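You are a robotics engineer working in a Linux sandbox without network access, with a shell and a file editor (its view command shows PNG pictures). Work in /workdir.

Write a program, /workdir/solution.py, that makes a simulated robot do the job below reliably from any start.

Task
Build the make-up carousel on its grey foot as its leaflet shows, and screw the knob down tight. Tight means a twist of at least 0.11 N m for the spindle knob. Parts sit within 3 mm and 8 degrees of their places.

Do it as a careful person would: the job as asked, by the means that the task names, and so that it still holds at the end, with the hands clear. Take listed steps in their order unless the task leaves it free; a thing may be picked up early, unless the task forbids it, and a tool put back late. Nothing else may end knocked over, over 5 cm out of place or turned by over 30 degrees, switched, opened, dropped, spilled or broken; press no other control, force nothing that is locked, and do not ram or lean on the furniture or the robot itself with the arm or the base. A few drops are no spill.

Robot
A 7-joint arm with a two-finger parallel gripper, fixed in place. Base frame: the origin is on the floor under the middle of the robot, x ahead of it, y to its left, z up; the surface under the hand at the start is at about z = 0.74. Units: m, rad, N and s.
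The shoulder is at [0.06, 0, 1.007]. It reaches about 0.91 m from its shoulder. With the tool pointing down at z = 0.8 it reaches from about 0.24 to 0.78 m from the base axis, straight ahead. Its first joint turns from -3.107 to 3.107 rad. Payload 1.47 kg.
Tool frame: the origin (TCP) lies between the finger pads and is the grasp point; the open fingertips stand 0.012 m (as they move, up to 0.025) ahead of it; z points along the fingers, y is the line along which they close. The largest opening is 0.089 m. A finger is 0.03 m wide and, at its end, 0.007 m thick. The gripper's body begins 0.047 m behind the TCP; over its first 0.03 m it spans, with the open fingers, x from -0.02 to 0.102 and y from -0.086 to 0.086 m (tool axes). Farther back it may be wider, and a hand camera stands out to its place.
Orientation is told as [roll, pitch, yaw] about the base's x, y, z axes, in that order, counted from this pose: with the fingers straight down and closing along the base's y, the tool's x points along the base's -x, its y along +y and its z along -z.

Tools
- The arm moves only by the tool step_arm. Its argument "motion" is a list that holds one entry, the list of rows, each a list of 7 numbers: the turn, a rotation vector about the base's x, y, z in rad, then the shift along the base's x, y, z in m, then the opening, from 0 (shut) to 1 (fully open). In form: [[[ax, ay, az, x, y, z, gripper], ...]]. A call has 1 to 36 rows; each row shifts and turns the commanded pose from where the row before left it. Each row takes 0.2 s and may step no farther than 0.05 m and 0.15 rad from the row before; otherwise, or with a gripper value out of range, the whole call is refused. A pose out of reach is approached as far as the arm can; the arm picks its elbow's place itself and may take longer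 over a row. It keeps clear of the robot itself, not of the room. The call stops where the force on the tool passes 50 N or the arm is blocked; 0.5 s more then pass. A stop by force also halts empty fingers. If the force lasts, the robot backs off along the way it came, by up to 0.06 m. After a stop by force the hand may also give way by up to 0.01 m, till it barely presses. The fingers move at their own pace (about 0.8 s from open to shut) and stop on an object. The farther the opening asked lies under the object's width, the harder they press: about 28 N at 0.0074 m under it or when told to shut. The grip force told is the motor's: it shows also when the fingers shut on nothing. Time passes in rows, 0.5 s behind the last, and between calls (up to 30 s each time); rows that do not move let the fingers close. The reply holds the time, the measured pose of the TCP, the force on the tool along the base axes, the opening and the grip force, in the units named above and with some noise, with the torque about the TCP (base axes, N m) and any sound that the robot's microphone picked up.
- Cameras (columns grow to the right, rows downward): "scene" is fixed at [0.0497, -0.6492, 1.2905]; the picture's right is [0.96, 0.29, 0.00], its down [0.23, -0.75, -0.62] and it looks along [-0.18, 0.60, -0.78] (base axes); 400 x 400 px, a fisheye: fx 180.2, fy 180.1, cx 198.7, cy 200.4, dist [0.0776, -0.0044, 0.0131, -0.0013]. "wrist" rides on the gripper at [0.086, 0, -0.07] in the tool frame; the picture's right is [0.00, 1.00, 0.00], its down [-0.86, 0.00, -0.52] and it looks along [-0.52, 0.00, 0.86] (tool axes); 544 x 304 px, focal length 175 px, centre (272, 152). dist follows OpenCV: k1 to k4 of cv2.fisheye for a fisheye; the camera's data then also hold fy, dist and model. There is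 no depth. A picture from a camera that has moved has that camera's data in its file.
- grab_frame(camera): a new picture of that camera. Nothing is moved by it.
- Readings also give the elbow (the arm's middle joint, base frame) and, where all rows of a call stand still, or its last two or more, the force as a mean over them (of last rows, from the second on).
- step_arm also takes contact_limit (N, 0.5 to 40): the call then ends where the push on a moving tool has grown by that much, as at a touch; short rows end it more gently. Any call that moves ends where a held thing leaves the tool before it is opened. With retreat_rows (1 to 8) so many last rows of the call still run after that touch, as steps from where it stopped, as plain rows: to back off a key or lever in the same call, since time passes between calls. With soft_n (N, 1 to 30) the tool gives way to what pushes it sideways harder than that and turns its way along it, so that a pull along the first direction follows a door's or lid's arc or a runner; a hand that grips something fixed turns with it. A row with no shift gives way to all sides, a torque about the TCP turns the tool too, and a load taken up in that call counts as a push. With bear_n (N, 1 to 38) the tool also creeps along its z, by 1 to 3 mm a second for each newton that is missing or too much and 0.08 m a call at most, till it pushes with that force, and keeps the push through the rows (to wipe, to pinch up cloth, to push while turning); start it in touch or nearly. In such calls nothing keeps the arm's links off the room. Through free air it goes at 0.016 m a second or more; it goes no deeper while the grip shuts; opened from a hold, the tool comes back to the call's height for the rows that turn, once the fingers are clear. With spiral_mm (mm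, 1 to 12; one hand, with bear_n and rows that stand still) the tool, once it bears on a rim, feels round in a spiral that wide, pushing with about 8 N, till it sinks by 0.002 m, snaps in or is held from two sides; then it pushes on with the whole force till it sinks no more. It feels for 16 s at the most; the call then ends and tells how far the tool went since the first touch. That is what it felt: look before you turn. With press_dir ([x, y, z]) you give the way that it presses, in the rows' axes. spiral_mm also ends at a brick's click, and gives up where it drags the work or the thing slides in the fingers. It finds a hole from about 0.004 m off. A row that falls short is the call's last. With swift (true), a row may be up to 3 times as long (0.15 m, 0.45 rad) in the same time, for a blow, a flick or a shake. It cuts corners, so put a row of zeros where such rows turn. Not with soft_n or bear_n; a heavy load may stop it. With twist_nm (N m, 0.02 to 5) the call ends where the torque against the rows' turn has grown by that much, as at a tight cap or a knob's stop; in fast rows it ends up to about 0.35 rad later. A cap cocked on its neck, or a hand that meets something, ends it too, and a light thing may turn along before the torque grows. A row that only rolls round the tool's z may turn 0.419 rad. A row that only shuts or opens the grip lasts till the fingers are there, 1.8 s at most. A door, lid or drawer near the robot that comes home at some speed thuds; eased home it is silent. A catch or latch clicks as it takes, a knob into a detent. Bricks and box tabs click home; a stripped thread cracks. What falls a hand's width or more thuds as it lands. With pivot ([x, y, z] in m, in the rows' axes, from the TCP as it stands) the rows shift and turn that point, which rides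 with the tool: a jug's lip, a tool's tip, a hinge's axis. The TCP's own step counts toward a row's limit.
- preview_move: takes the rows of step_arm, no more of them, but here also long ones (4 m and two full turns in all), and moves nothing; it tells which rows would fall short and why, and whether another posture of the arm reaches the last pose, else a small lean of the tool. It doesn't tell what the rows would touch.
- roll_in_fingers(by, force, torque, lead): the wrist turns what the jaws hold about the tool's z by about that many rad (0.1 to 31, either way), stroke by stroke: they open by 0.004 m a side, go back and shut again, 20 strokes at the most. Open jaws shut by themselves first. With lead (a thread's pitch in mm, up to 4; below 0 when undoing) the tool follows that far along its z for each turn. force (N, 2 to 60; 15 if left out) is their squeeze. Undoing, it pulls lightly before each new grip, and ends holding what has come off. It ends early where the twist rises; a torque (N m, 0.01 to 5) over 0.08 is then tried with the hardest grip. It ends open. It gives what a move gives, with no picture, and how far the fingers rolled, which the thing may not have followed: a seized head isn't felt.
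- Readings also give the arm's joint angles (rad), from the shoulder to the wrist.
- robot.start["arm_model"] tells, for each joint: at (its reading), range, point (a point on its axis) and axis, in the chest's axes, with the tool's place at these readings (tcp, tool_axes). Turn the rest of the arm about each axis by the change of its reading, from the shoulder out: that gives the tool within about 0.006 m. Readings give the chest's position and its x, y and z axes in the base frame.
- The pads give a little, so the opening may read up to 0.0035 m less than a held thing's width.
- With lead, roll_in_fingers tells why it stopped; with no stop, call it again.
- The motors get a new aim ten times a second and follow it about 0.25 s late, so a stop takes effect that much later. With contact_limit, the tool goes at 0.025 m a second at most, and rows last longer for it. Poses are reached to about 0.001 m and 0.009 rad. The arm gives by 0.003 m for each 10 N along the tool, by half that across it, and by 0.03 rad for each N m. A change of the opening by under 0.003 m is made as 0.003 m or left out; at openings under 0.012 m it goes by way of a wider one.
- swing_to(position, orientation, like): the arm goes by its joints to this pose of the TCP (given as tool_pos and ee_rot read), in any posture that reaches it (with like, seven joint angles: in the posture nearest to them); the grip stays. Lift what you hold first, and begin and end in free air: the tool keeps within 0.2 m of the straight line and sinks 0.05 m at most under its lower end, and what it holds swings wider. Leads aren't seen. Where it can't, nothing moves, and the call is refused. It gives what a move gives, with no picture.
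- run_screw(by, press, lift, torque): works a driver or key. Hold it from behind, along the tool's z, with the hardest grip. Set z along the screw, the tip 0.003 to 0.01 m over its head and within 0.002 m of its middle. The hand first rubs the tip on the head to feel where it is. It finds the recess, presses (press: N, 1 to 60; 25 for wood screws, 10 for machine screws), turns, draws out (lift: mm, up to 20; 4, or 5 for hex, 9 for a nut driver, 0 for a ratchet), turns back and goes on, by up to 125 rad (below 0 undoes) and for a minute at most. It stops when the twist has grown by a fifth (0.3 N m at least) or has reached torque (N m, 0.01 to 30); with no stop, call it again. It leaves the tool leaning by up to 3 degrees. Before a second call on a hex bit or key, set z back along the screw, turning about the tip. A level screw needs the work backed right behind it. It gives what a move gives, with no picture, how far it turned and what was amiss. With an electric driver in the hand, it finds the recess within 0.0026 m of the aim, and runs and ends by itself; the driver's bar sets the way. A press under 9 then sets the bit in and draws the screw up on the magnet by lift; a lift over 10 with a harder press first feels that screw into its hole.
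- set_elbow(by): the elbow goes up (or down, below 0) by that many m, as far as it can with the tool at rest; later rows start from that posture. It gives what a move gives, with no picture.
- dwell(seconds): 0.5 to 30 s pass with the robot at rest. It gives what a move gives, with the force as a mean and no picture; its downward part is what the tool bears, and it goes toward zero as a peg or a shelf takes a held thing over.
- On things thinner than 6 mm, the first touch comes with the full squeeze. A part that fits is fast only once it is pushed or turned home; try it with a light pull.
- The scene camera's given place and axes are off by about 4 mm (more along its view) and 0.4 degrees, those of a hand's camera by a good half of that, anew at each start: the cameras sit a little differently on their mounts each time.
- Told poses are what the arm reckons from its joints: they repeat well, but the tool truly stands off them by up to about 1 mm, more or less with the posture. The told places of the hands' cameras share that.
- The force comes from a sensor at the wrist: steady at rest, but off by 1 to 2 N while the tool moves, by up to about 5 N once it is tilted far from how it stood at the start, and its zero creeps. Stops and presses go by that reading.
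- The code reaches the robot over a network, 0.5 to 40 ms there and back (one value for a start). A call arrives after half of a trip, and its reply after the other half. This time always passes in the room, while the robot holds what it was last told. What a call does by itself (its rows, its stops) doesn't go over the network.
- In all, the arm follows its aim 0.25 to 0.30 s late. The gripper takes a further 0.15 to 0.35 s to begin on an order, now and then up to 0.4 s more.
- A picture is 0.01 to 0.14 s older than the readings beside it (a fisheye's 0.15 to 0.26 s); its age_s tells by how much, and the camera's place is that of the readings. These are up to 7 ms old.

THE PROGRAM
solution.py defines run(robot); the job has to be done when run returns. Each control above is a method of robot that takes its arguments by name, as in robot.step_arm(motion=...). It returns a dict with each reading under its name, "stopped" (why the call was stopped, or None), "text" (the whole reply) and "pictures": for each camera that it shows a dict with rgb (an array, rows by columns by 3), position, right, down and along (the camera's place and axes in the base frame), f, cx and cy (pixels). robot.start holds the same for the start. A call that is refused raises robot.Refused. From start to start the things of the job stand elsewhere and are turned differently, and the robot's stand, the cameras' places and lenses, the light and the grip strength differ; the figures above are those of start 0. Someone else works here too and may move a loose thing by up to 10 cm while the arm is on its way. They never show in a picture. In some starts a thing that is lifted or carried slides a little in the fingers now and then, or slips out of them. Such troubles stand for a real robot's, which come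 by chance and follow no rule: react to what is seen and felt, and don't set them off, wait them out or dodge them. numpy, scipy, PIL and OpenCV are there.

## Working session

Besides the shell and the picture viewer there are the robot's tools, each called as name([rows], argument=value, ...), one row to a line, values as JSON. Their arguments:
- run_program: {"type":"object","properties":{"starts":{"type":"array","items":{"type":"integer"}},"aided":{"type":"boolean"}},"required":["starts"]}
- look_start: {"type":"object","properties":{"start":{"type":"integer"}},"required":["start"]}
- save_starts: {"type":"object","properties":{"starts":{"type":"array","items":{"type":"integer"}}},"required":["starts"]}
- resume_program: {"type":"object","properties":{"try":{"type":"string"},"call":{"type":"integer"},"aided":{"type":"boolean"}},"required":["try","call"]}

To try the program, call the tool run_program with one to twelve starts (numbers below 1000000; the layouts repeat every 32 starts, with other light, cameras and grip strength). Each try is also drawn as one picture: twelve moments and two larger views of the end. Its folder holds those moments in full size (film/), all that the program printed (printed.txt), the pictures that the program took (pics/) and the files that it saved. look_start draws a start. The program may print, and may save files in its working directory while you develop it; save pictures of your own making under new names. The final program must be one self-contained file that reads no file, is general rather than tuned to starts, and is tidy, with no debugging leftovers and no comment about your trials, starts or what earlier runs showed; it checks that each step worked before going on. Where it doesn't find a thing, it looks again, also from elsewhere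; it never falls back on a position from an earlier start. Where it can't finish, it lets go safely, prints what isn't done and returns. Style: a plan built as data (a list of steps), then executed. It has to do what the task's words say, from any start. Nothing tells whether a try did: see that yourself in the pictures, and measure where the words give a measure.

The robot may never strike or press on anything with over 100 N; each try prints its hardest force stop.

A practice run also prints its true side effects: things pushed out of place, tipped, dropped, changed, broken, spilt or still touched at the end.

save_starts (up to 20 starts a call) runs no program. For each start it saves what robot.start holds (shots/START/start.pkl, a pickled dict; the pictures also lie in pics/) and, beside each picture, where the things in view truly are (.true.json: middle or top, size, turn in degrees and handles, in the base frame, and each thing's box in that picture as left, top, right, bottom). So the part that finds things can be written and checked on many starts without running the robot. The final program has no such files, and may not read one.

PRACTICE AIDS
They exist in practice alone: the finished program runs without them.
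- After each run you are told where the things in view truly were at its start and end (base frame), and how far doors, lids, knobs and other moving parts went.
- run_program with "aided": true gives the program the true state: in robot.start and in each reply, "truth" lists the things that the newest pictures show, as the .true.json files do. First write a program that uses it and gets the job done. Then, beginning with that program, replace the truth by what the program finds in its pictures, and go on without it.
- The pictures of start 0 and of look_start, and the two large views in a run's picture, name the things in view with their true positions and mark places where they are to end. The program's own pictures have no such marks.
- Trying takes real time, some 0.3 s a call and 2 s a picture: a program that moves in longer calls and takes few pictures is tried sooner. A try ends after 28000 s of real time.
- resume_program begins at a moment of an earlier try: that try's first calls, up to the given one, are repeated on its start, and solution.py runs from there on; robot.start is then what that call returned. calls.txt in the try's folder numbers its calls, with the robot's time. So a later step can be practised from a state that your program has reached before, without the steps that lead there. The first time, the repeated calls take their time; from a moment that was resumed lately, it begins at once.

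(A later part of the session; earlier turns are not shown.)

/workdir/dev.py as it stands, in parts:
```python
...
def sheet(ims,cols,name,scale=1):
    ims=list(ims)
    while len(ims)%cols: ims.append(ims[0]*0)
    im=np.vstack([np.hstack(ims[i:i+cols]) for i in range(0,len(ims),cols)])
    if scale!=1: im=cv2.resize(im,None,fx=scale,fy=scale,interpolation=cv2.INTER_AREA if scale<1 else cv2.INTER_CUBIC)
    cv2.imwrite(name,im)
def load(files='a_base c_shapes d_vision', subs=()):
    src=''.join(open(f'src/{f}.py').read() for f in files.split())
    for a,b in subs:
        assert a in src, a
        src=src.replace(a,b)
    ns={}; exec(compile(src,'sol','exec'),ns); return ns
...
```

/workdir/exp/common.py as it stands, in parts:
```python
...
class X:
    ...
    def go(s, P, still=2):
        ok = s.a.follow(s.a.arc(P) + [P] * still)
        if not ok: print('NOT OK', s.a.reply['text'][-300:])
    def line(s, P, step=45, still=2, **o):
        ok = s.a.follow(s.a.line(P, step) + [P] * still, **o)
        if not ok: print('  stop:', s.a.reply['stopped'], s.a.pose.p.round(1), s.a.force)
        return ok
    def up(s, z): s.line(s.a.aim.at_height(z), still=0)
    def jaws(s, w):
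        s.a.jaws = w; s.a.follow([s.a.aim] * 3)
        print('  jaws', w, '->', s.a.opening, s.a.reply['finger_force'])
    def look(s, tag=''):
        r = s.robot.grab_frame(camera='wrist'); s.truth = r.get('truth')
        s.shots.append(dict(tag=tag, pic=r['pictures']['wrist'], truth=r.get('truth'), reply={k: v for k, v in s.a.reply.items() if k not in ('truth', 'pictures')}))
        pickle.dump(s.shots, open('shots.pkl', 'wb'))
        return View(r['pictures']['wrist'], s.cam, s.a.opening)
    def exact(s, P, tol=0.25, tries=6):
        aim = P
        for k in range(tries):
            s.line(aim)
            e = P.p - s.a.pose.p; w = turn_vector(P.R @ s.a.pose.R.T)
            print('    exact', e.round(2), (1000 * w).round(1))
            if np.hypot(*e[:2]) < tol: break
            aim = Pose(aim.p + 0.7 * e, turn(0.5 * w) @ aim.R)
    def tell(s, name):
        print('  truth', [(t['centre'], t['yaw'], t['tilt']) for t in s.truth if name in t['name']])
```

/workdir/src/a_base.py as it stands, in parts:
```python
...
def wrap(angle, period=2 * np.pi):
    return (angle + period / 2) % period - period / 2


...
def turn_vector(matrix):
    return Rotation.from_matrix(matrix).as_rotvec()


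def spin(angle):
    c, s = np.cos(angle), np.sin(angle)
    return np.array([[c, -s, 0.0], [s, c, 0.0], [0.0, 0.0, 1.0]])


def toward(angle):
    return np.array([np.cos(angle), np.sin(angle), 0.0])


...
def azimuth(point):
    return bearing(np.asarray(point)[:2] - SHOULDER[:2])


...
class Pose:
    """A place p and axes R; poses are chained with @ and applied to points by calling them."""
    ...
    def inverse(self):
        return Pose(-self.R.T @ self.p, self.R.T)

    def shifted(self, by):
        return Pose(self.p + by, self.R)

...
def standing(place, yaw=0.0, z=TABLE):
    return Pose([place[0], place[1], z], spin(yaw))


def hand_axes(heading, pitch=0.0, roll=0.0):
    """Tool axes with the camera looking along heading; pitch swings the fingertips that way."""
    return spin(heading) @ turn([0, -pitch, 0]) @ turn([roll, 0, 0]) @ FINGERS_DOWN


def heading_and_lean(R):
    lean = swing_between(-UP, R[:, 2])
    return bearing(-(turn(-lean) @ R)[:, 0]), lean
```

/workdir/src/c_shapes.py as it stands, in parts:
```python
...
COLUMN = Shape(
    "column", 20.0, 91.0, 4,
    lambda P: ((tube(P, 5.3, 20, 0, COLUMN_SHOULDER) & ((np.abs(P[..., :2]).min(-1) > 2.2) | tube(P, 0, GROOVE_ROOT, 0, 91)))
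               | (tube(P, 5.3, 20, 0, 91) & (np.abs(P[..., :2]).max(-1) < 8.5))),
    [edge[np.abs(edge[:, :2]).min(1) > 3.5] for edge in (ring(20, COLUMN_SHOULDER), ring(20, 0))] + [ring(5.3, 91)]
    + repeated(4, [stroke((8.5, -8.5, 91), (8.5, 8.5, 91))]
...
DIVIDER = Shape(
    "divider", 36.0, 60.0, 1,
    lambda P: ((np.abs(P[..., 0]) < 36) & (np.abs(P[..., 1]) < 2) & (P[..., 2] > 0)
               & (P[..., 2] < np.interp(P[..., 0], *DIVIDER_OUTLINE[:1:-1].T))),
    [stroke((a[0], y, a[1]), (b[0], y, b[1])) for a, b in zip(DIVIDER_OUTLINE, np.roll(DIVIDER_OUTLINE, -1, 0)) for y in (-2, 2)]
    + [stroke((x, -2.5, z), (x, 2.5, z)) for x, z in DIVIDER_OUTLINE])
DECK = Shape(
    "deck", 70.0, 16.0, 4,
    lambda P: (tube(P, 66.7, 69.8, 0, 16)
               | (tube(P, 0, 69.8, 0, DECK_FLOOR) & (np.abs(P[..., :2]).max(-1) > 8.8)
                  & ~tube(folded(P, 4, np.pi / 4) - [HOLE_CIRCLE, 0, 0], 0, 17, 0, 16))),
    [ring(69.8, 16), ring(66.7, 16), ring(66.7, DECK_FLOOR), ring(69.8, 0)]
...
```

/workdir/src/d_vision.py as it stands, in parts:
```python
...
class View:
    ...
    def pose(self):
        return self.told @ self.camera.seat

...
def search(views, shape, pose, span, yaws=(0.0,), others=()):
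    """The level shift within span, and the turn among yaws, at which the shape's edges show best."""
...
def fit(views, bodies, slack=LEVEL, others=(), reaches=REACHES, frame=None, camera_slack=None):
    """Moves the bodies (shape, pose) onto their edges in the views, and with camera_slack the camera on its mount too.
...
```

```bash
cd /workdir && cat runs/013_start0/printed.txt | head -24; tail -2 runs/013_start0/calls.txt; python - <<'E'
from dev import *
S=pickle.load(open('runs/013_start0/shots.pkl','rb'))
sheet([S[i]['pic']['rgb'][...,::-1] for i in (1,2,3,4,6,7,8)],3,'v/a.png')
E
```

```text
   at [  1.42  -0.34 131.26] [-1.6 -0.3  2.1] [0.04, -0.03, 0.03] 2.6
   at [  0.78  -0.83 114.26] [-6.1 -1.2  7.4] [0.28, -0.34, 0.21] 5.6
   at [ 1.13 -0.2  80.73] [-3.6 -0.7  2.1] [0.03, 0.04, 0.12] 2.6
   at [ 0.98 -0.16 51.09] [-5.  -1.1  3.2] [0.06, 0.0, 0.15] 2.3
   at [ 1.12 -0.18 31.09] [-4.9 -1.   2.8] [0.06, 0.04, 0.16] 2.3
  stop: stopped in row 5: the force on the tool changed by as much as was asked; the commanded pose now lies on the row's line, as far along as the tool got [ 384.3 -161.9  799.7] [-1.8  0.7  1.8]
   at [ 1.2   0.13 28.32] [-2.   0.6  2.6] [0.04, 0.02, 0.13] 2.3
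  truth [([0.451, -0.114, 0.812], -179.0, 0)]
  truth [([0.452, -0.114, 0.78], -172.0, 1)]
  jaws 14 -> 13.899999999999999 0.0
  truth [([0.451, -0.114, 0.812], -179.0, 0)]
  truth [([0.452, -0.114, 0.78], -172.0, 0)]
column [ 467.99 -540.38  740.  ] 1.5799217370832421 [0.8]
  jaws 30 -> 38.3 27.5
column [ 467.82 -540.44  740.  ] 1.5807254827962414 [0.78]
[-0.1 -0.1 -0.4]
column [-0.03 -0.12  0.18] 0.00265567394084795 [0.77]
   at [  0.27   0.1  129.7 ] [ 0.5  0.1 -0.1] [-0.02, -0.04, -0.01] 38.3
   at [  0.62  -0.14 109.7 ] [ 0.1  0.1 -0.2] [-0.01, 0.01, -0.01] 38.3
   at [ 0.53 -0.15 79.8 ] [ 0.4  0.1 -0.4] [-0.04, -0.05, 0.0] 38.3
   at [ 0.63  0.25 50.1 ] [ 0.2 -0.4  0.1] [-0.03, -0.03, 0.0] 38.3
   at [ 0.53 -0.05 32.  ] [-1.1 -0.9  4.9] [-0.03, -0.02, -0.01] 38.3
  stop: stopped in row 4: the force on the tool changed by as much as was asked; the commanded pose now lies on the row's line, as far along as the tool got [ 452.3 -114.6  851.9] [-0.6  0.4  1.5]
   at [ 0.72 -0.14 32.1 ] [-0.7  0.4  1.6] [0.02, -0.04, -0.01] 38.3
110 206.9 s step_arm
111 206.9 s grab_frame
```

View /workdir/v/a.png

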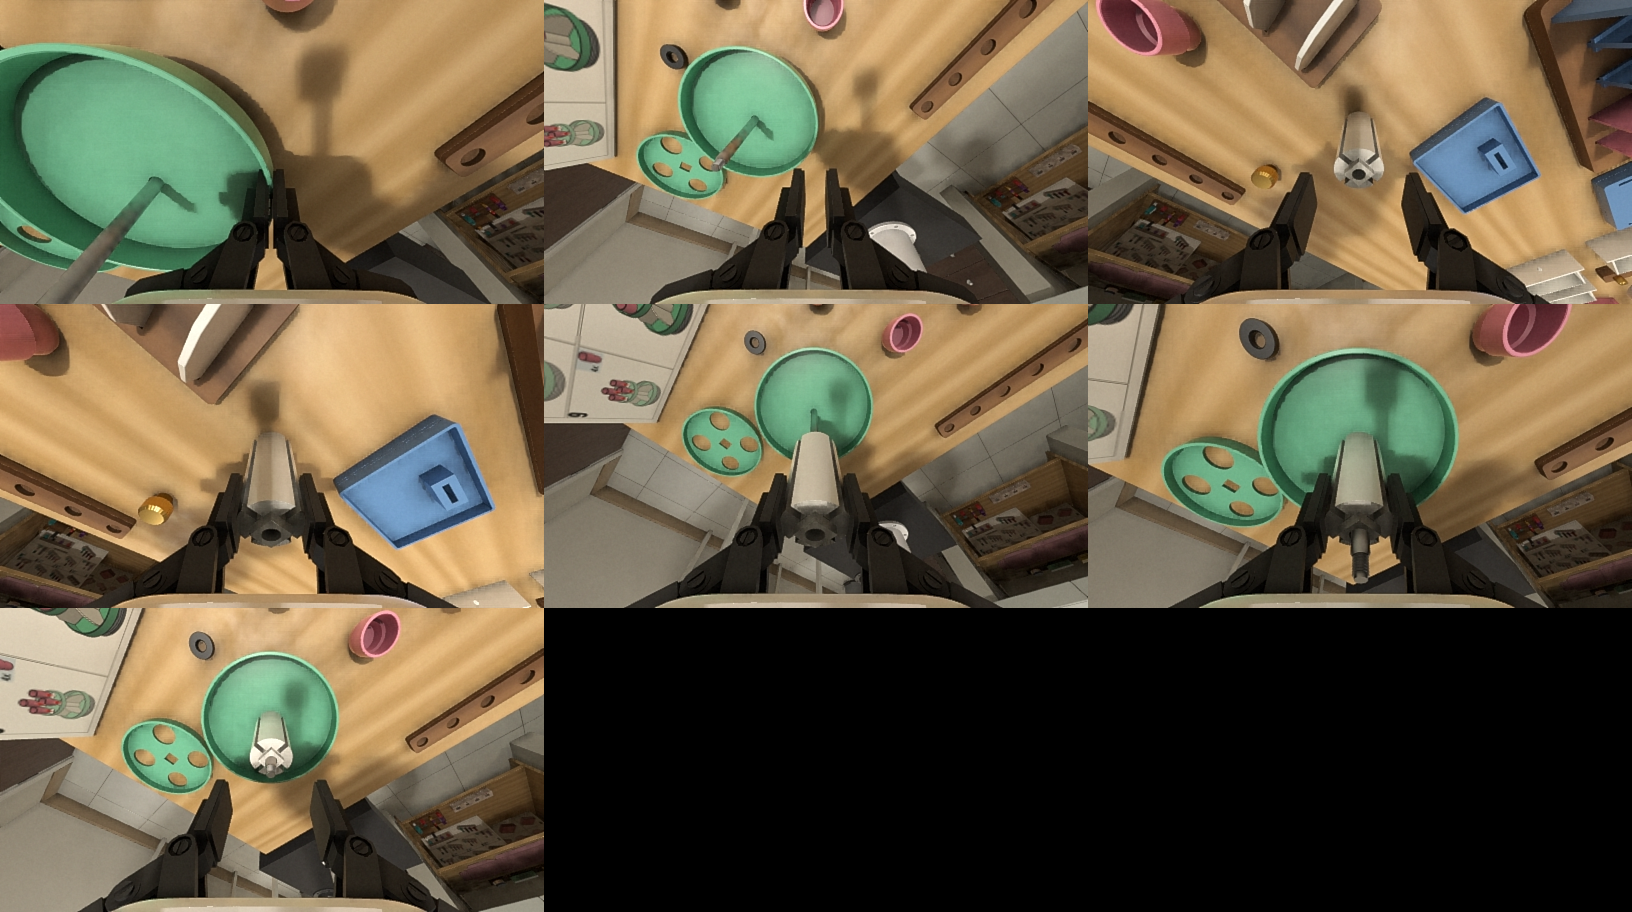

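```bash
cd /workdir && cat > exp/e6.py <<'E'

def run(robot):
    np.set_printoptions(suppress=True, precision=2)
    x = X(robot); a = x.a
    F = standing((450.8, -114), -3.1243); az = azimuth(F.p)
    a.jaws = 20
    D = standing((515, -335), np.pi, 745); R = hand_axes(D.yaw + np.pi)
    x.go(Pose([*D.p[:2], 930], R)); x.line(Pose([*D.p[:2], 850], R)); v = x.look('divider')
    (D,), q = fit([v], [(DIVIDER, search([v], DIVIDER, D, 3))], slack=(3, 3, 1, .02, .01, .05)); print('divider', D.p, D.yaw, D.tilt, q)
    x.line(Pose([*D.p[:2], 745 + 60], R), step=4, contact_limit=5); x.jaws(0); v = x.look('shut')
    (D,), q = fit([v], [(DIVIDER, D)], slack=(3, 3, 1, .02, .01, .05)); print('divider', D.p, D.yaw, q); G = a.pose.inverse() @ D; print('G', G.p, turn_vector(G.R))
    x.line(a.aim.shifted([0, 0, 20]), step=4, contact_limit=15); print(a.force)
    x.up(960); x.line(a.aim); v = x.look('lifted'); print(a.force)
    (D,), q = fit([v], [(DIVIDER, a.pose @ G)], slack=(2, .5, 2, .02, .05, .02), frame=a.pose); G = a.pose.inverse() @ D; print('G', G.p, turn_vector(G.R), q)
    C = standing((450.8, -114), 0, 772)
    k = 1
    def tool(C, out, side, z): return C @ Pose(R=spin(k * np.pi / 2)) @ Pose([45.5 + out, side, z]) @ G.inverse()
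    x.go(tool(C, 1.5, 0, 110)); x.line(tool(C, 1.5, 0, 90))
    for side in (0, 0.5, -0.5, 1, -1, 1.6):
        v = x.look('hover')
        (C,), q = fit([v], [(COLUMN, C)], slack=(1, 1, .1, 1e-5, 1e-5, .1), others=[(DIVIDER, a.pose @ G)]); print('column', C.p, C.yaw, q)
        x.exact(tool(C, 1.5, side, 88), tries=3); f0 = a.force; top = a.aim
        for dz in (6, 10):
            ok = x.line(a.aim.shifted([0, 0, -dz]), step=1, still=1, contact_limit=5)
            print('   side', side, 'at', (Pose(R=spin(-k * np.pi / 2)) @ C.inverse() @ a.pose @ G).p, (a.force - f0))
            if not ok: break
        x.look('in'); x.tell('column'); x.line(top, step=4)
E
cat src/a_base.py src/b_arm.py src/c_shapes.py src/d_vision.py exp/common.py exp/e6.py > solution.py
```

```text
(no output)
```

resume_program(try="013_start0", call=110, aided=true)

```text
start 0: the program ran to its end; ended at 281 s after 57 calls; force stops 0; side effects: cs fin0 is still touched; picture: runs/014_start0/film.png
truly, at the start (base frame, m): carousel foot middle [0.451, -0.114, 0.812], turned -179.0 degrees; turntable dish middle [0.329, 0.072, 0.752], turned -173.0 degrees; grooved column middle [0.469, -0.54, 0.785], turned 91.0 degrees; dish divider middle [0.515, -0.335, 0.775], turned -180.0 degrees; dish divider middle [0.515, -0.375, 0.775], turned -180.0 degrees; dish divider middle [0.515, -0.415, 0.775], turned -180.0 degrees; dish divider middle [0.515, -0.455, 0.775], turned -180.0 degrees; cup deck middle [0.519, 0.053, 0.748], turned -92.0 degrees; brush cup middle [0.445, -0.262, 0.762], turned -164.0 degrees; brush cup middle [0.286, -0.587, 0.762], turned 48.0 degrees; brush cup middle [0.554, -0.221, 0.762], turned 180.0 degrees; brush cup middle [0.421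, -0.358, 0.762], turned -134.0 degrees; bearing ball middle [0.294, -0.1, 0.748], turned -92.0 degrees; bearing ball middle [0.389, -0.462, 0.748], turned -108.0 degrees; bearing ball middle [0.29, -0.155, 0.748], turned -34.0 degrees; bearing ball middle [0.368, -0.405, 0.748], turned 172.0 degrees
truly, at the end (base frame, m): carousel foot middle [0.451, -0.114, 0.812], turned -179.0 degrees; turntable dish middle [0.452, -0.115, 0.78], turned -172.0 degrees; grooved column middle [0.452, -0.114, 0.817], turned 0.0 degrees; dish divider middle [0.446, -0.067, 0.891], turned 96.0 degrees; dish divider middle [0.515, -0.375, 0.775], turned -180.0 degrees; dish divider middle [0.515, -0.415, 0.775], turned -180.0 degrees; dish divider middle [0.515, -0.455, 0.775], turned -180.0 degrees; cup deck middle [0.519, 0.053, 0.748], turned -92.0 degrees; brush cup middle [0.445, -0.262, 0.762], turned -164.0 degrees; brush cup middle [0.286, -0.587, 0.762], turned 48.0 degrees; brush cup middle [0.554, -0.221, 0.762], turned 180.0 degrees; brush cup middle [0.421, -0.358, 0.762], turned -134.0 degrees; spindle collar middle [0.574, -0.119, 0.745], turned -163.0 degrees; spindle knob middle [0.335, -0.499, 0.753], turned -25.0 degrees; carousel leaflet middle [0.736, -0.101, 0.873], turned -86.0 degrees; divider block middle [0.515, -0.395, 0.748], turned -90.0 degrees
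892630704511 0.002790893207925232 [0.67]
  jaws 0 -> 4.0 25.2
divider [ 514.83 -334.89  745.25] 3.1373095414464456 [0.64]
G [ 2.49 -0.25 58.75] [-3.14 -0.01 -0.  ]
[0.  0.1 0. ]
[0. 0. 0.]
G [ 0.26 -0.38 59.88] [-3.13 -0.01 -0.05] [0.68]
column [ 450.9  -114.64  772.  ] 0.0010082473294995495 [0.47]
    exact [ 0.01 -0.33 -0.06] [ 2.9 -1.9  1.9]
    exact [ 0.01 -0.33 -0.16] [ 2.9 -3.9  0.9]
    exact [ 0.11 -0.33 -0.06] [-1.1  5.1  2.2]
   side 0 at [47.1  -0.5  81.56] [ 0.  -0.2  0.1]
   side 0 at [46.9  -0.7  72.36] [-0.1 -0.3  0. ]
  truth [([0.452, -0.114, 0.817], -1.0, 0)]
column [ 451.42 -114.31  772.  ] 0.0006638853061259216 [0.56]
    exact [ 0.15 -0.51  0.34] [ 1.9 -3.9  0.5]
    exact [-0.05  0.29 -0.76] [ 1.9 -1.9  0.6]
    exact [-0.05 -0.11  0.04] [-1.1  5.1  1.8]
   side 0.5 at [46.77  0.04 81.96] [ 0.  -0.1  0.1]
   side 0.5 at [46.87 -0.36 71.86] [ 0.1 -0.3  0.1]
  truth [([0.452, -0.114, 0.817], -1.0, 0)]
column [ 451.59 -114.24  772.  ] -6.779032416095235e-05 [0.57]
    exact [-0.04 -0.33  0.14] [ 2.9 -1.9  1.9]
    exact [-0.04 -0.33  0.14] [ 2.9 -1.9  0.9]
    exact [-0.04 -0.43 -0.66] [ 2.9 -1.9  0.9]
   side -0.5 at [47.28 -0.95 82.36] [-0.1 -0.1  0.1]
   side -0.5 at [47.09 -1.05 72.26] [ 0.1 -0.3 -0.1]
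  truth [([0.452, -0.114, 0.817], -4.0, 0)]
column [ 452.07 -114.04  772.  ] 0.05064654147497977 [0.58]
    exact [-0.53 -0.65 -0.46] [ 3.1 -3.8  2.5]
    exact [ 0.67 -0.45 -0.36] [0.6 5.1 2.8]
    exact [0.37 0.45 0.54] [0.6 5.1 2.8]
  stop: stopped in row 7: the force on the tool changed by as much as was asked; the commanded pose now lies on the row's line, as far along as the tool got [448.7 -70.2 916.8] [-0.2  0.1  1. ]
   side 1 at [46.2   0.81 84.96] [-0.1  0.4  0.8]
  truth [([0.452, -0.114, 0.817], -3.0, 0)]
column [ 451.71 -114.17  772.  ] 0.05117092074420088 [0.5]
    exact [-0.72  0.02  0.14] [0.6 5.1 3.3]
    exact [0.58 0.22 0.14] [0.6 5.1 3.3]
    exact [ 0.08 -0.18  0.04] [ 3.1 -3.7 -4. ]
   side -1 at [47.09 -0.99 82.45] [-0.1 -0.1  0.1]
   side -1 at [47.11 -0.69 72.05] [-0.2 -0.1  0.2]
  truth [([0.452, -0.114, 0.817], -1.0, 0)]
column [ 451.79 -114.26  772.  ] 0.10398897530622772 [0.54]
    exact [ 0.12 -0.17 -0.36] [0.6 3.2 2.1]
  stop: stopped in row 7: the force on the tool changed by as much as was asked; the commanded pose now lies on the row's line, as far along as the tool got [446.  -70.1 916.8] [-0.1  0.   1.1]
   side 1.6 at [46.76  0.85 84.96] [-0.2  0.3  0.9]
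  truth [([0.452, -0.114, 0.817], 0.0, 0)]
```

```bash
cd /workdir && cat runs/014_start0/printed.txt | grep -v exact | cut -c1-150; tail -2 runs/014_start0/calls.txt; python - <<'E'
from dev import *
S=pickle.load(open('runs/014_start0/shots.pkl','rb'))
sheet([S[i]['pic']['rgb'][60:300,150:400,::-1] for i in (0,1,2,3,4,10)],3,'v/a.png',2)
E
```

```text
divider [ 517.37 -334.92  745.03] 3.138892630704511 0.002790893207925232 [0.67]
  jaws 0 -> 4.0 25.2
divider [ 514.83 -334.89  745.25] 3.1373095414464456 [0.64]
G [ 2.49 -0.25 58.75] [-3.14 -0.01 -0.  ]
[0.  0.1 0. ]
[0. 0. 0.]
G [ 0.26 -0.38 59.88] [-3.13 -0.01 -0.05] [0.68]
column [ 450.9  -114.64  772.  ] 0.0010082473294995495 [0.47]
   side 0 at [47.1  -0.5  81.56] [ 0.  -0.2  0.1]
   side 0 at [46.9  -0.7  72.36] [-0.1 -0.3  0. ]
  truth [([0.452, -0.114, 0.817], -1.0, 0)]
column [ 451.42 -114.31  772.  ] 0.0006638853061259216 [0.56]
   side 0.5 at [46.77  0.04 81.96] [ 0.  -0.1  0.1]
   side 0.5 at [46.87 -0.36 71.86] [ 0.1 -0.3  0.1]
  truth [([0.452, -0.114, 0.817], -1.0, 0)]
column [ 451.59 -114.24  772.  ] -6.779032416095235e-05 [0.57]
   side -0.5 at [47.28 -0.95 82.36] [-0.1 -0.1  0.1]
   side -0.5 at [47.09 -1.05 72.26] [ 0.1 -0.3 -0.1]
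  truth [([0.452, -0.114, 0.817], -4.0, 0)]
column [ 452.07 -114.04  772.  ] 0.05064654147497977 [0.58]
  stop: stopped in row 7: the force on the tool changed by as much as was asked; the commanded pose now lies on the row's line, as far along as the to
   side 1 at [46.2   0.81 84.96] [-0.1  0.4  0.8]
  truth [([0.452, -0.114, 0.817], -3.0, 0)]
column [ 451.71 -114.17  772.  ] 0.05117092074420088 [0.5]
   side -1 at [47.09 -0.99 82.45] [-0.1 -0.1  0.1]
   side -1 at [47.11 -0.69 72.05] [-0.2 -0.1  0.2]
  truth [([0.452, -0.114, 0.817], -1.0, 0)]
column [ 451.79 -114.26  772.  ] 0.10398897530622772 [0.54]
  stop: stopped in row 7: the force on the tool changed by as much as was asked; the commanded pose now lies on the row's line, as far along as the to
   side 1.6 at [46.76  0.85 84.96] [-0.2  0.3  0.9]
  truth [([0.452, -0.114, 0.817], 0.0, 0)]
166 280.2 s grab_frame
167 281.3 s step_arm
```

View /workdir/v/a.png

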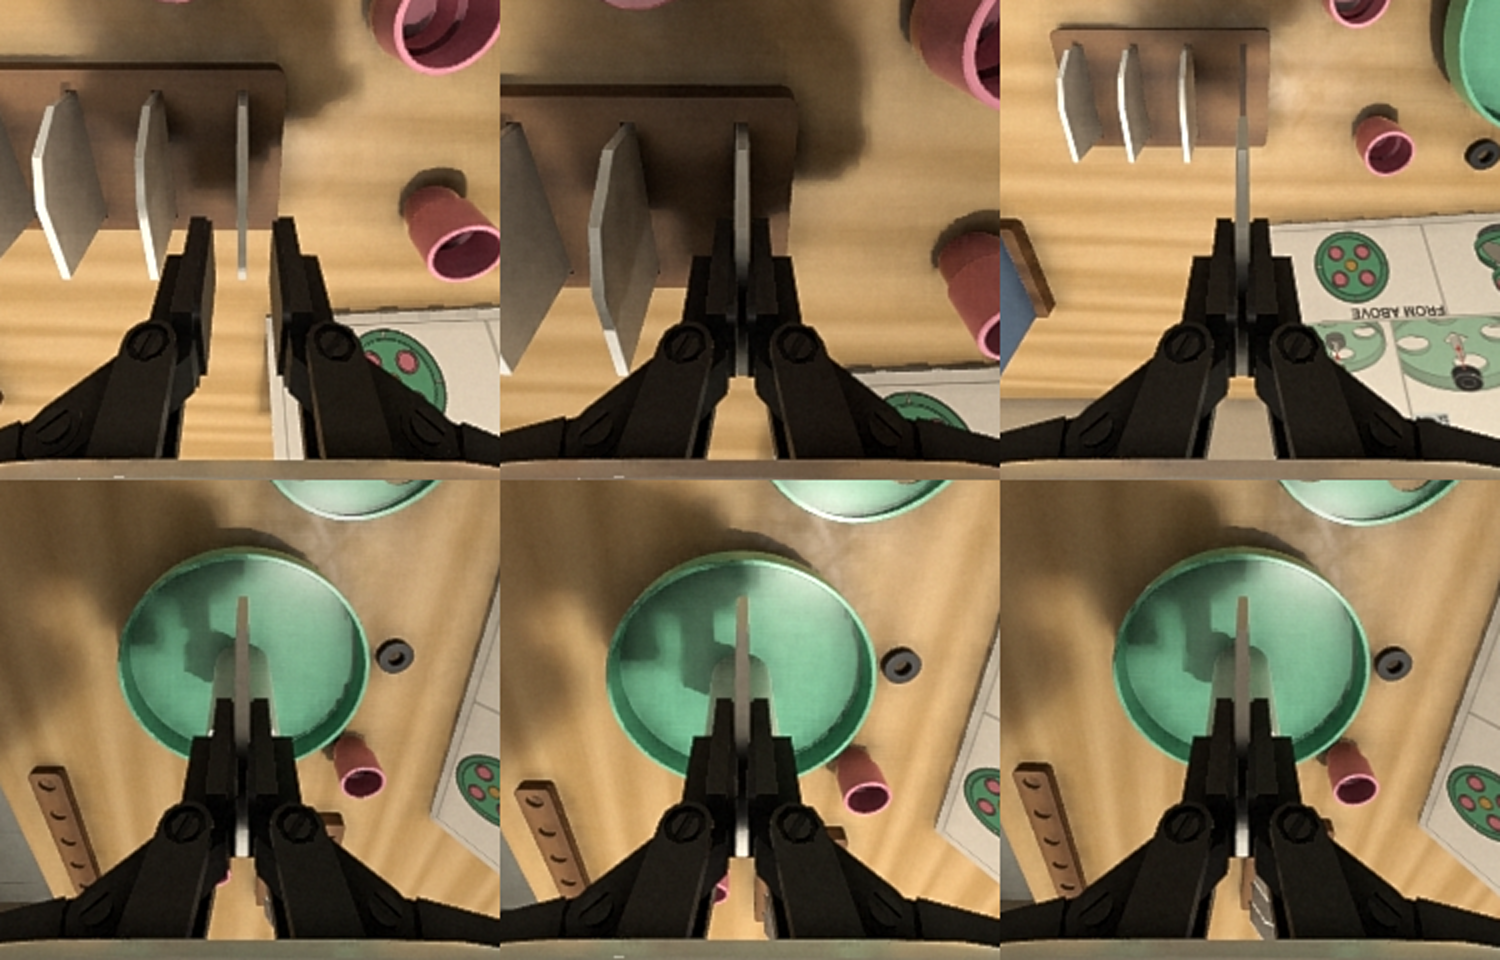

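```bash
cd /workdir && cat > exp/e7.py <<'E'

def run(robot):
    np.set_printoptions(suppress=True, precision=2)
    x = X(robot); a = x.a
    F = standing((450.8, -114), -3.1243); az = azimuth(F.p)
    C = standing((450.8, -114), 0, 772)
    for n, k in enumerate((1, 2, 3, 0)):
        a.jaws = 60; x.go(Pose([*C.p[:2], 900], hand_axes(az + np.pi))); v = x.look('column')
        (C,), q = fit([v], [(COLUMN, C)], slack=(1, 1, .1, 1e-5, 1e-5, .1)); print('column', C.p, C.yaw, q); x.up(930)
        a.jaws = 20
        D = standing((515, -335 - 40 * n), np.pi, 745); R = hand_axes(D.yaw + np.pi)
        x.go(Pose([D.p[0] + 10, D.p[1] + 60, 880], R)); v0 = x.look('divider side')
        x.line(Pose([*D.p[:2], 850], R)); v = x.look('divider')
        (D,), q = fit([v0, v], [(DIVIDER, search([v0, v], DIVIDER, D, 3))], slack=(3, 3, 1, .02, .01, .05)); print('divider', D.p, D.yaw, D.tilt, q)
        x.line(Pose([*D.p[:2], 745 + 60], R), step=4, contact_limit=5); x.jaws(0); v = x.look('shut')
        G = a.pose.inverse() @ D; G = Pose([G.p[0], 0, G.p[2]], np.diag([1., -1, -1])); print('G', G.p)
        x.up(960)
        def tool(C, out, side, z): return C @ Pose(R=spin(k * np.pi / 2)) @ Pose([45.5 + out, side, z]) @ G.inverse()
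        def where(): return (Pose(R=spin(-k * np.pi / 2)) @ C.inverse() @ a.pose @ G).p
        x.go(tool(C, 1.5, 0, 110)); x.line(tool(C, 1.5, 0, 88)); f0 = a.force
        ok = x.line(tool(C, 1.5, 0, 78), step=1, still=1, contact_limit=5); print('   at', where(), a.force - f0)
        if not ok: x.look('fail'); return
        x.line(tool(C, 1.5, 0, 25), step=4, contact_limit=5); print('   at', where(), a.force - f0)
        if n == 0:
            x.line(tool(C, -4, 0, 25), step=.3, contact_limit=3); print('   root at', where(), a.force - f0)
            for out in (2.5, 1.8, 1.2, 0.6, 0):
                x.line(tool(C, out, 0, 23)); ok = x.line(tool(C, out, 0, 14), step=1, contact_limit=4); print('   out', out, 'at', where(), a.force - f0)
        x.line(tool(C, 0, 0, 23))
        x.line(tool(C, 0, 0, -2), step=1.5, contact_limit=5); print('   end', where(), a.force - f0)
        x.jaws(16); x.up(930); x.look('free'); x.tell('divider'); x.tell('column')
E
cat src/a_base.py src/b_arm.py src/c_shapes.py src/d_vision.py exp/common.py exp/e7.py | sed "s/print('  stop:', s.a.reply\['stopped'\],/print('  stop:', s.a.reply['stopped'][:50],/" > solution.py
```

```text
(no output)
```

resume_program(try="013_start0", call=110, aided=true)

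```text
start 0: the program ran to its end; ended at 380 s after 92 calls; force stops 0; side effects: none; picture: runs/015_start0/film.png
truly, at the start (base frame, m): carousel foot middle [0.451, -0.114, 0.812], turned -179.0 degrees; turntable dish middle [0.329, 0.072, 0.752], turned -173.0 degrees; grooved column middle [0.469, -0.54, 0.785], turned 91.0 degrees; dish divider middle [0.515, -0.335, 0.775], turned -180.0 degrees; dish divider middle [0.515, -0.375, 0.775], turned -180.0 degrees; dish divider middle [0.515, -0.415, 0.775], turned -180.0 degrees; dish divider middle [0.515, -0.455, 0.775], turned -180.0 degrees; cup deck middle [0.519, 0.053, 0.748], turned -92.0 degrees; brush cup middle [0.445, -0.262, 0.762], turned -164.0 degrees; brush cup middle [0.286, -0.587, 0.762], turned 48.0 degrees; brush cup middle [0.554, -0.221, 0.762], turned 180.0 degrees; brush cup middle [0.421, -0.358, 0.762], turned -134.0 degrees; bearing ball middle [0.294, -0.1, 0.748], turned -92.0 degrees; bearing ball middle [0.389, -0.462, 0.748], turned -108.0 degrees; bearing ball middle [0.29, -0.155, 0.748], turned -34.0 degrees; bearing ball middle [0.368, -0.405, 0.748], turned 172.0 degrees
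truly, at the end (base frame, m): carousel foot middle [0.451, -0.114, 0.812], turned -179.0 degrees; turntable dish middle [0.451, -0.115, 0.78], turned -172.0 degrees; grooved column middle [0.451, -0.114, 0.817], turned 1.0 degrees; dish divider middle [0.45, -0.069, 0.802], turned 90.0 degrees; dish divider middle [0.406, -0.115, 0.802], turned -179.0 degrees; dish divider middle [0.451, -0.16, 0.802], turned -90.0 degrees; dish divider middle [0.497, -0.114, 0.802], turned -1.0 degrees; cup deck middle [0.519, 0.053, 0.748], turned -92.0 degrees; brush cup middle [0.445, -0.262, 0.762], turned -164.0 degrees; brush cup middle [0.286, -0.587, 0.762], turned 48.0 degrees; brush cup middle [0.554, -0.221, 0.762], turned 180.0 degrees; brush cup middle [0.421, -0.358, 0.762], turned -134.0 degrees; spindle collar middle [0.574, -0.119, 0.745], turned -163.0 degrees; spindle knob middle [0.335, -0.499, 0.753], turned -25.0 degrees; carousel leaflet middle [0.736, -0.101, 0.873], turned -86.0 degrees; divider block middle [0.515, -0.392, 0.748], turned -90.0 degrees
5 at [46.68  0.18 14.16] [-0.2 -3.1  1. ]
   out 1.8 at [46.8   0.28 13.96] [ 0.  -1.9  0.4]
   out 1.2 at [46.57 -0.12 13.86] [-0.1  0.1  0.1]
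   out 0.6 at [45.67 -0.41 13.96] [ 0.  -0.3  0.1]
   out 0 at [45.49 -0.62 13.66] [-0.2 -0.3  0. ]
  stop: stopped in row 15: the force on the tool changed b [451.  -69.5 836.5] [ 0.1 -0.1  0.9]
   end [45.13 -0.72  5.06] [ 0.  -0.1  0.8]
  jaws 16 -> 15.8 0.0
  truth [([0.451, -0.069, 0.802], 91.0, 0), ([0.515, -0.374, 0.775], -180.0, 0), ([0.515, -0.414, 0.775], -180.0, 0), ([0.515, -0.454, 0.775], -180.0, 0), ([0.515, -0.394, 0.748], -90.0, 0)]
  truth [([0.451, -0.115, 0.817], 1.0, 0)]
column [ 450.99 -114.19  772.01] 0.009459549335911796 [0.78]
divider [ 514.99 -374.68  745.21] 3.138497160149231 0.007281916866431163 [0.61]
  jaws 0 -> 4.0 25.9
G [-1.01  0.   59.19]
   at [47.98  0.23 78.1 ] [0.1 0.  0. ]
   at [47.99  0.83 24.9 ] [-0.1  0.   0. ]
   end [45.21  0.71 -0.2 ] [0.  0.  4.3]
  jaws 16 -> 15.8 0.1
  truth [([0.451, -0.069, 0.802], 91.0, 0), ([0.406, -0.115, 0.802], -179.0, 0), ([0.515, -0.414, 0.775], -180.0, 0), ([0.515, -0.454, 0.775], -180.0, 0)]
  truth [([0.451, -0.114, 0.817], 1.0, 0)]
column [ 451.23 -113.99  772.02] 0.008337529841988097 [0.79]
divider [ 514.99 -414.38  744.8 ] 3.1393942168162003 0.0018833551006032932 [0.63]
  jaws 0 -> 4.0 25.1
G [-1.12  0.   58.7 ]
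   at [46.9  -0.63 76.88] [0.  0.1 0.1]
   at [46.5  -0.52 23.58] [-0.3  0.1 -0.1]
  stop: stopped in row 17: the force on the tool changed b [ 451.5 -160.6  830.6] [-0.1 -0.3  1.1]
   end [45.6  -0.11 -0.12] [-0.2  0.   0.8]
  jaws 16 -> 15.8 0.1
  truth [([0.451, -0.068, 0.802], 91.0, 0), ([0.406, -0.114, 0.802], -178.0, 0), ([0.451, -0.159, 0.802], -90.0, 0), ([0.515, -0.454, 0.775], -180.0, 0), ([0.515, -0.394, 0.748], -90.0, 0)]
  truth [([0.451, -0.114, 0.817], -1.0, 0)]
column [ 451.3  -113.53  772.03] -0.021679817451353577 [0.75]
divider [ 515.12 -454.1   744.4 ] 3.14051765502854 0.010518225484258346 [0.64]
  jaws 0 -> 4.0 25.4
G [-0.99  0.   59.4 ]
   at [46.06  0.75 76.97] [ 0.   0.  -0.1]
  stop: stopped in row 12: the force on the tool changed b [ 498.7 -113.7  871.4] [ 0.  -0.6  0. ]
   at [46.46  0.86 39.97] [-0.1 -0.2 -0.4]
   end [46.08  0.15 -0.93] [-0.5  0.3  3.5]
  jaws 16 -> 15.8 0.1
  truth [([0.45, -0.069, 0.802], 90.0, 0), ([0.406, -0.115, 0.802], -179.0, 0), ([0.451, -0.16, 0.802], -90.0, 0), ([0.497, -0.114, 0.802], -1.0, 0), ([0.515, -0.392, 0.748], -90.0, 0)]
  truth [([0.451, -0.114, 0.817], 1.0, 0)]
```

```bash
cd /workdir && cat runs/015_start0/printed.txt | grep -v exact | cut -c1-150 | head -34; tail -2 runs/015_start0/calls.txt
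```

```text
column [ 450.81 -114.56  772.01] 0.009166201863427289 [0.82]
divider [ 514.77 -334.94  744.97] 3.140399383063921 0.00510412508403489 [0.6]
  jaws 0 -> 4.0 25.9
G [ 0.43  0.   59.43]
   at [47.31 -0.12 79.16] [-0.2 -0.2  0.1]
   at [47.4  -0.62 25.76] [-0.3  0.   0.1]
  stop: stopped in row 14: the force on the tool changed b [450.6 -69.6 857.4] [-0.2  0.5  0.2]
   root at [45.51 -0.21 25.96] [-0.3  0.5  0.1]
   out 2.5 at [46.68  0.18 14.16] [-0.2 -3.1  1. ]
   out 1.8 at [46.8   0.28 13.96] [ 0.  -1.9  0.4]
   out 1.2 at [46.57 -0.12 13.86] [-0.1  0.1  0.1]
   out 0.6 at [45.67 -0.41 13.96] [ 0.  -0.3  0.1]
   out 0 at [45.49 -0.62 13.66] [-0.2 -0.3  0. ]
  stop: stopped in row 15: the force on the tool changed b [451.  -69.5 836.5] [ 0.1 -0.1  0.9]
   end [45.13 -0.72  5.06] [ 0.  -0.1  0.8]
  jaws 16 -> 15.8 0.0
  truth [([0.451, -0.069, 0.802], 91.0, 0), ([0.515, -0.374, 0.775], -180.0, 0), ([0.515, -0.414, 0.775], -180.0, 0), ([0.515, -0.454, 0.775], -180.0,
  truth [([0.451, -0.115, 0.817], 1.0, 0)]
column [ 450.99 -114.19  772.01] 0.009459549335911796 [0.78]
divider [ 514.99 -374.68  745.21] 3.138497160149231 0.007281916866431163 [0.61]
  jaws 0 -> 4.0 25.9
G [-1.01  0.   59.19]
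   at [47.98  0.23 78.1 ] [0.1 0.  0. ]
   at [47.99  0.83 24.9 ] [-0.1  0.   0. ]
   end [45.21  0.71 -0.2 ] [0.  0.  4.3]
  jaws 16 -> 15.8 0.1
  truth [([0.451, -0.069, 0.802], 91.0, 0), ([0.406, -0.115, 0.802], -179.0, 0), ([0.515, -0.414, 0.775], -180.0, 0), ([0.515, -0.454, 0.775], -180.0,
  truth [([0.451, -0.114, 0.817], 1.0, 0)]
column [ 451.23 -113.99  772.02] 0.008337529841988097 [0.79]
divider [ 514.99 -414.38  744.8 ] 3.1393942168162003 0.0018833551006032932 [0.63]
  jaws 0 -> 4.0 25.1
G [-1.12  0.   58.7 ]
   at [46.9  -0.63 76.88] [0.  0.1 0.1]
   at [46.5  -0.52 23.58] [-0.3  0.1 -0.1]
201 380.4 s step_arm
202 380.4 s grab_frame
```

```bash
cd /workdir
cat > exp/e8.py <<'E'

def run(robot):
    np.set_printoptions(suppress=True, precision=2)
    x = X(robot); a = x.a
    F = standing((450.8, -114), -3.1243); az = azimuth(F.p)
    C = standing((450.8, -114), 0, 772)
    a.jaws = 60; x.go(Pose([*C.p[:2], 900], hand_axes(az + np.pi))); v = x.look('column')
    (C,), q = fit([v], [(COLUMN, C)], slack=(1, 1, .1, 1e-5, 1e-5, .1)); print('column', C.p, C.yaw, q); x.up(930)
    D = standing((519, 53), -1.61); a.jaws = 18
    side = D.yaw + np.pi * 1.5; R = hand_axes(side - np.pi / 2)
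    P = D.p + 68.2 * toward(side)
    x.go(Pose([*P[:2], 930], R)); x.line(Pose([*P[:2], 820], R)); v = x.look('deck')
    (D,), q = fit([v], [(DECK, search([v], DECK, D, 3))]); print('deck', D.p, D.yaw, q)
    P = D.p + 68.2 * toward(side)
    x.line(Pose([*P[:2], 740 + 7 + 25], R), step=4, contact_limit=5); x.jaws(0); v = x.look('shut')
    (D,), q = fit([v], [(DECK, D)]); print('deck', D.p, q); G = a.pose.inverse() @ D
    x.up(930); x.line(a.aim); v = x.look('lifted'); print(a.force, a.reply['torque'])
    (D,), q = fit([v], [(DECK, a.pose @ G)], slack=(2, 2, 2, .05, .05, .02)); print('deck', D.p - (a.pose @ G).p, D.tilt, q); G = a.pose.inverse() @ D
    k = min(range(4), key=lambda k: abs(wrap(heading_and_lean((C @ Pose(R=spin(k * np.pi / 2)) @ G.inverse()).R)[0] - az - np.pi)))
    def tool(z, yaw=0, dx=0): return C @ Pose([dx, 0, z], spin(k * np.pi / 2 + yaw)) @ G.inverse()
    def where(): return (C.inverse() @ a.pose @ G).p
    x.go(tool(125)); x.line(tool(116)); f0 = a.force; x.look('hover')
    ok = x.line(tool(94), step=2, contact_limit=8); print('   at', where(), a.force - f0); x.look('low')
    for yaw in (0.12, 0.06, 0.03, 0):
        x.line(tool(94, yaw)); ok = x.line(tool(83, yaw), step=1, contact_limit=4); print('   yaw', yaw, 'at', where(), a.force - f0, a.opening); x.look('in'); x.tell('column'); x.tell('deck')
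    x.jaws(14); x.up(930); x.look('free'); x.tell('deck')
    # collar
    K = standing((574, -119)); a.jaws = 46; R = hand_axes(np.pi / 2)
    x.go(Pose([*K.p[:2], 960], R)); x.line(Pose([*K.p[:2], 900], R)); x.look('collar')
E
cat src/a_base.py src/b_arm.py src/c_shapes.py src/d_vision.py exp/common.py exp/e8.py | sed "s/print('  stop:', s.a.reply\['stopped'\],/print('  stop:', s.a.reply['stopped'][:50],/" > solution.py
```

```text
(no output)
```

resume_program(try="015_start0", call=201, aided=true)

```text
start 0: the program ran to its end; ended at 428 s after 36 calls; force stops 0; side effects: none; picture: runs/016_start0/film.png
truly, at the start (base frame, m): carousel foot middle [0.451, -0.114, 0.812], turned -179.0 degrees; turntable dish middle [0.329, 0.072, 0.752], turned -173.0 degrees; grooved column middle [0.469, -0.54, 0.785], turned 91.0 degrees; dish divider middle [0.515, -0.335, 0.775], turned -180.0 degrees; dish divider middle [0.515, -0.375, 0.775], turned -180.0 degrees; dish divider middle [0.515, -0.415, 0.775], turned -180.0 degrees; dish divider middle [0.515, -0.455, 0.775], turned -180.0 degrees; cup deck middle [0.519, 0.053, 0.748], turned -92.0 degrees; brush cup middle [0.445, -0.262, 0.762], turned -164.0 degrees; brush cup middle [0.286, -0.587, 0.762], turned 48.0 degrees; brush cup middle [0.554, -0.221, 0.762], turned 180.0 degrees; brush cup middle [0.421, -0.358, 0.762], turned -134.0 degrees; bearing ball middle [0.294, -0.1, 0.748], turned -92.0 degrees; bearing ball middle [0.389, -0.462, 0.748], turned -108.0 degrees; bearing ball middle [0.29, -0.155, 0.748], turned -34.0 degrees; bearing ball middle [0.368, -0.405, 0.748], turned 172.0 degrees
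truly, at the end (base frame, m): carousel foot middle [0.451, -0.114, 0.812], turned -179.0 degrees; turntable dish middle [0.451, -0.114, 0.78], turned -172.0 degrees; grooved column middle [0.452, -0.114, 0.817], turned 1.0 degrees; dish divider middle [0.451, -0.068, 0.802], turned 91.0 degrees; dish divider middle [0.406, -0.115, 0.802], turned -179.0 degrees; dish divider middle [0.452, -0.159, 0.802], turned -90.0 degrees; dish divider middle [0.497, -0.114, 0.802], turned -1.0 degrees; cup deck middle [0.452, -0.113, 0.865], turned 0.0 degrees; brush cup middle [0.445, -0.262, 0.762], turned -164.0 degrees; brush cup middle [0.286, -0.587, 0.762], turned 48.0 degrees; brush cup middle [0.554, -0.221, 0.762], turned 180.0 degrees; brush cup middle [0.421, -0.358, 0.762], turned -134.0 degrees; spindle collar middle [0.574, -0.119, 0.745], turned -163.0 degrees; spindle knob middle [0.335, -0.499, 0.753], turned -25.0 degrees; carousel leaflet middle [0.736, -0.101, 0.873], turned -86.0 degrees; divider block middle [0.515, -0.393, 0.748], turned -90.0 degrees
column [ 451.43 -113.85  772.01] -0.006720152946883191 [0.67]
deck [519.14  53.72 740.  ] -1.6020699656127093 [0.84]
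  jaws 0 -> 4.3 25.9
deck [518.27  55.34 740.  ] [0.56]
[ 0.1 -0.3  0. ] [0.04, 0.05, 0.0]
deck [-0.22  0.23 -0.31] 0.003717339349367863 [0.82]
   at [ 0.05  0.92 94.25] [-0.1  0.3  0.2]
  stop: stopped in row 11: the force on the tool changed b [ 457.5 -179.9  891.6] [ 0.  -0.3  1.6]
   yaw 0.12 at [ 0.33  0.82 87.35] [-0.2  0.1  1.9] 5.0
  truth [([0.452, -0.114, 0.817], 0.0, 0)]
  truth [([0.452, -0.113, 0.871], 6.0, 3)]
   yaw 0.06 at [-0.38  0.09 84.28] [-0.4 -0.4  2.9] 4.3
  truth [([0.452, -0.114, 0.817], 1.0, 0)]
  truth [([0.452, -0.113, 0.865], 3.0, 1)]
   yaw 0.03 at [-0.16  0.27 84.15] [-0.2 -0.1  2.6] 4.3
  truth [([0.452, -0.114, 0.817], 2.0, 0)]
  truth [([0.452, -0.113, 0.865], 1.0, 1)]
   yaw 0 at [-0.35 -0.06 84.55] [-0.2 -0.2  2.3] 4.3
  truth [([0.452, -0.114, 0.817], 1.0, 0)]
  truth [([0.452, -0.114, 0.865], 0.0, 0)]
  jaws 14 -> 13.899999999999999 0.1
  truth [([0.452, -0.113, 0.865], 0.0, 0)]
```

```bash
cd /workdir && cat runs/016_start0/printed.txt | grep -v exact | cut -c1-150 | head -8; tail -2 runs/016_start0/calls.txt;  python - <<'E'
from dev import *
S=pickle.load(open('runs/016_start0/shots.pkl','rb'))
sheet([S[i]['pic']['rgb'][...,::-1] for i in (0,1,2,4,5,6,9,10,11)],3,'v/a.png')
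E
```

```text
column [ 451.43 -113.85  772.01] -0.006720152946883191 [0.67]
deck [519.14  53.72 740.  ] -1.6020699656127093 [0.84]
  jaws 0 -> 4.3 25.9
deck [518.27  55.34 740.  ] [0.56]
[ 0.1 -0.3  0. ] [0.04, 0.05, 0.0]
deck [-0.22  0.23 -0.31] 0.003717339349367863 [0.82]
   at [ 0.05  0.92 94.25] [-0.1  0.3  0.2]
  stop: stopped in row 11: the force on the tool changed b [ 457.5 -179.9  891.6] [ 0.  -0.3  1.6]
236 428.0 s step_arm
237 428.0 s grab_frame
```

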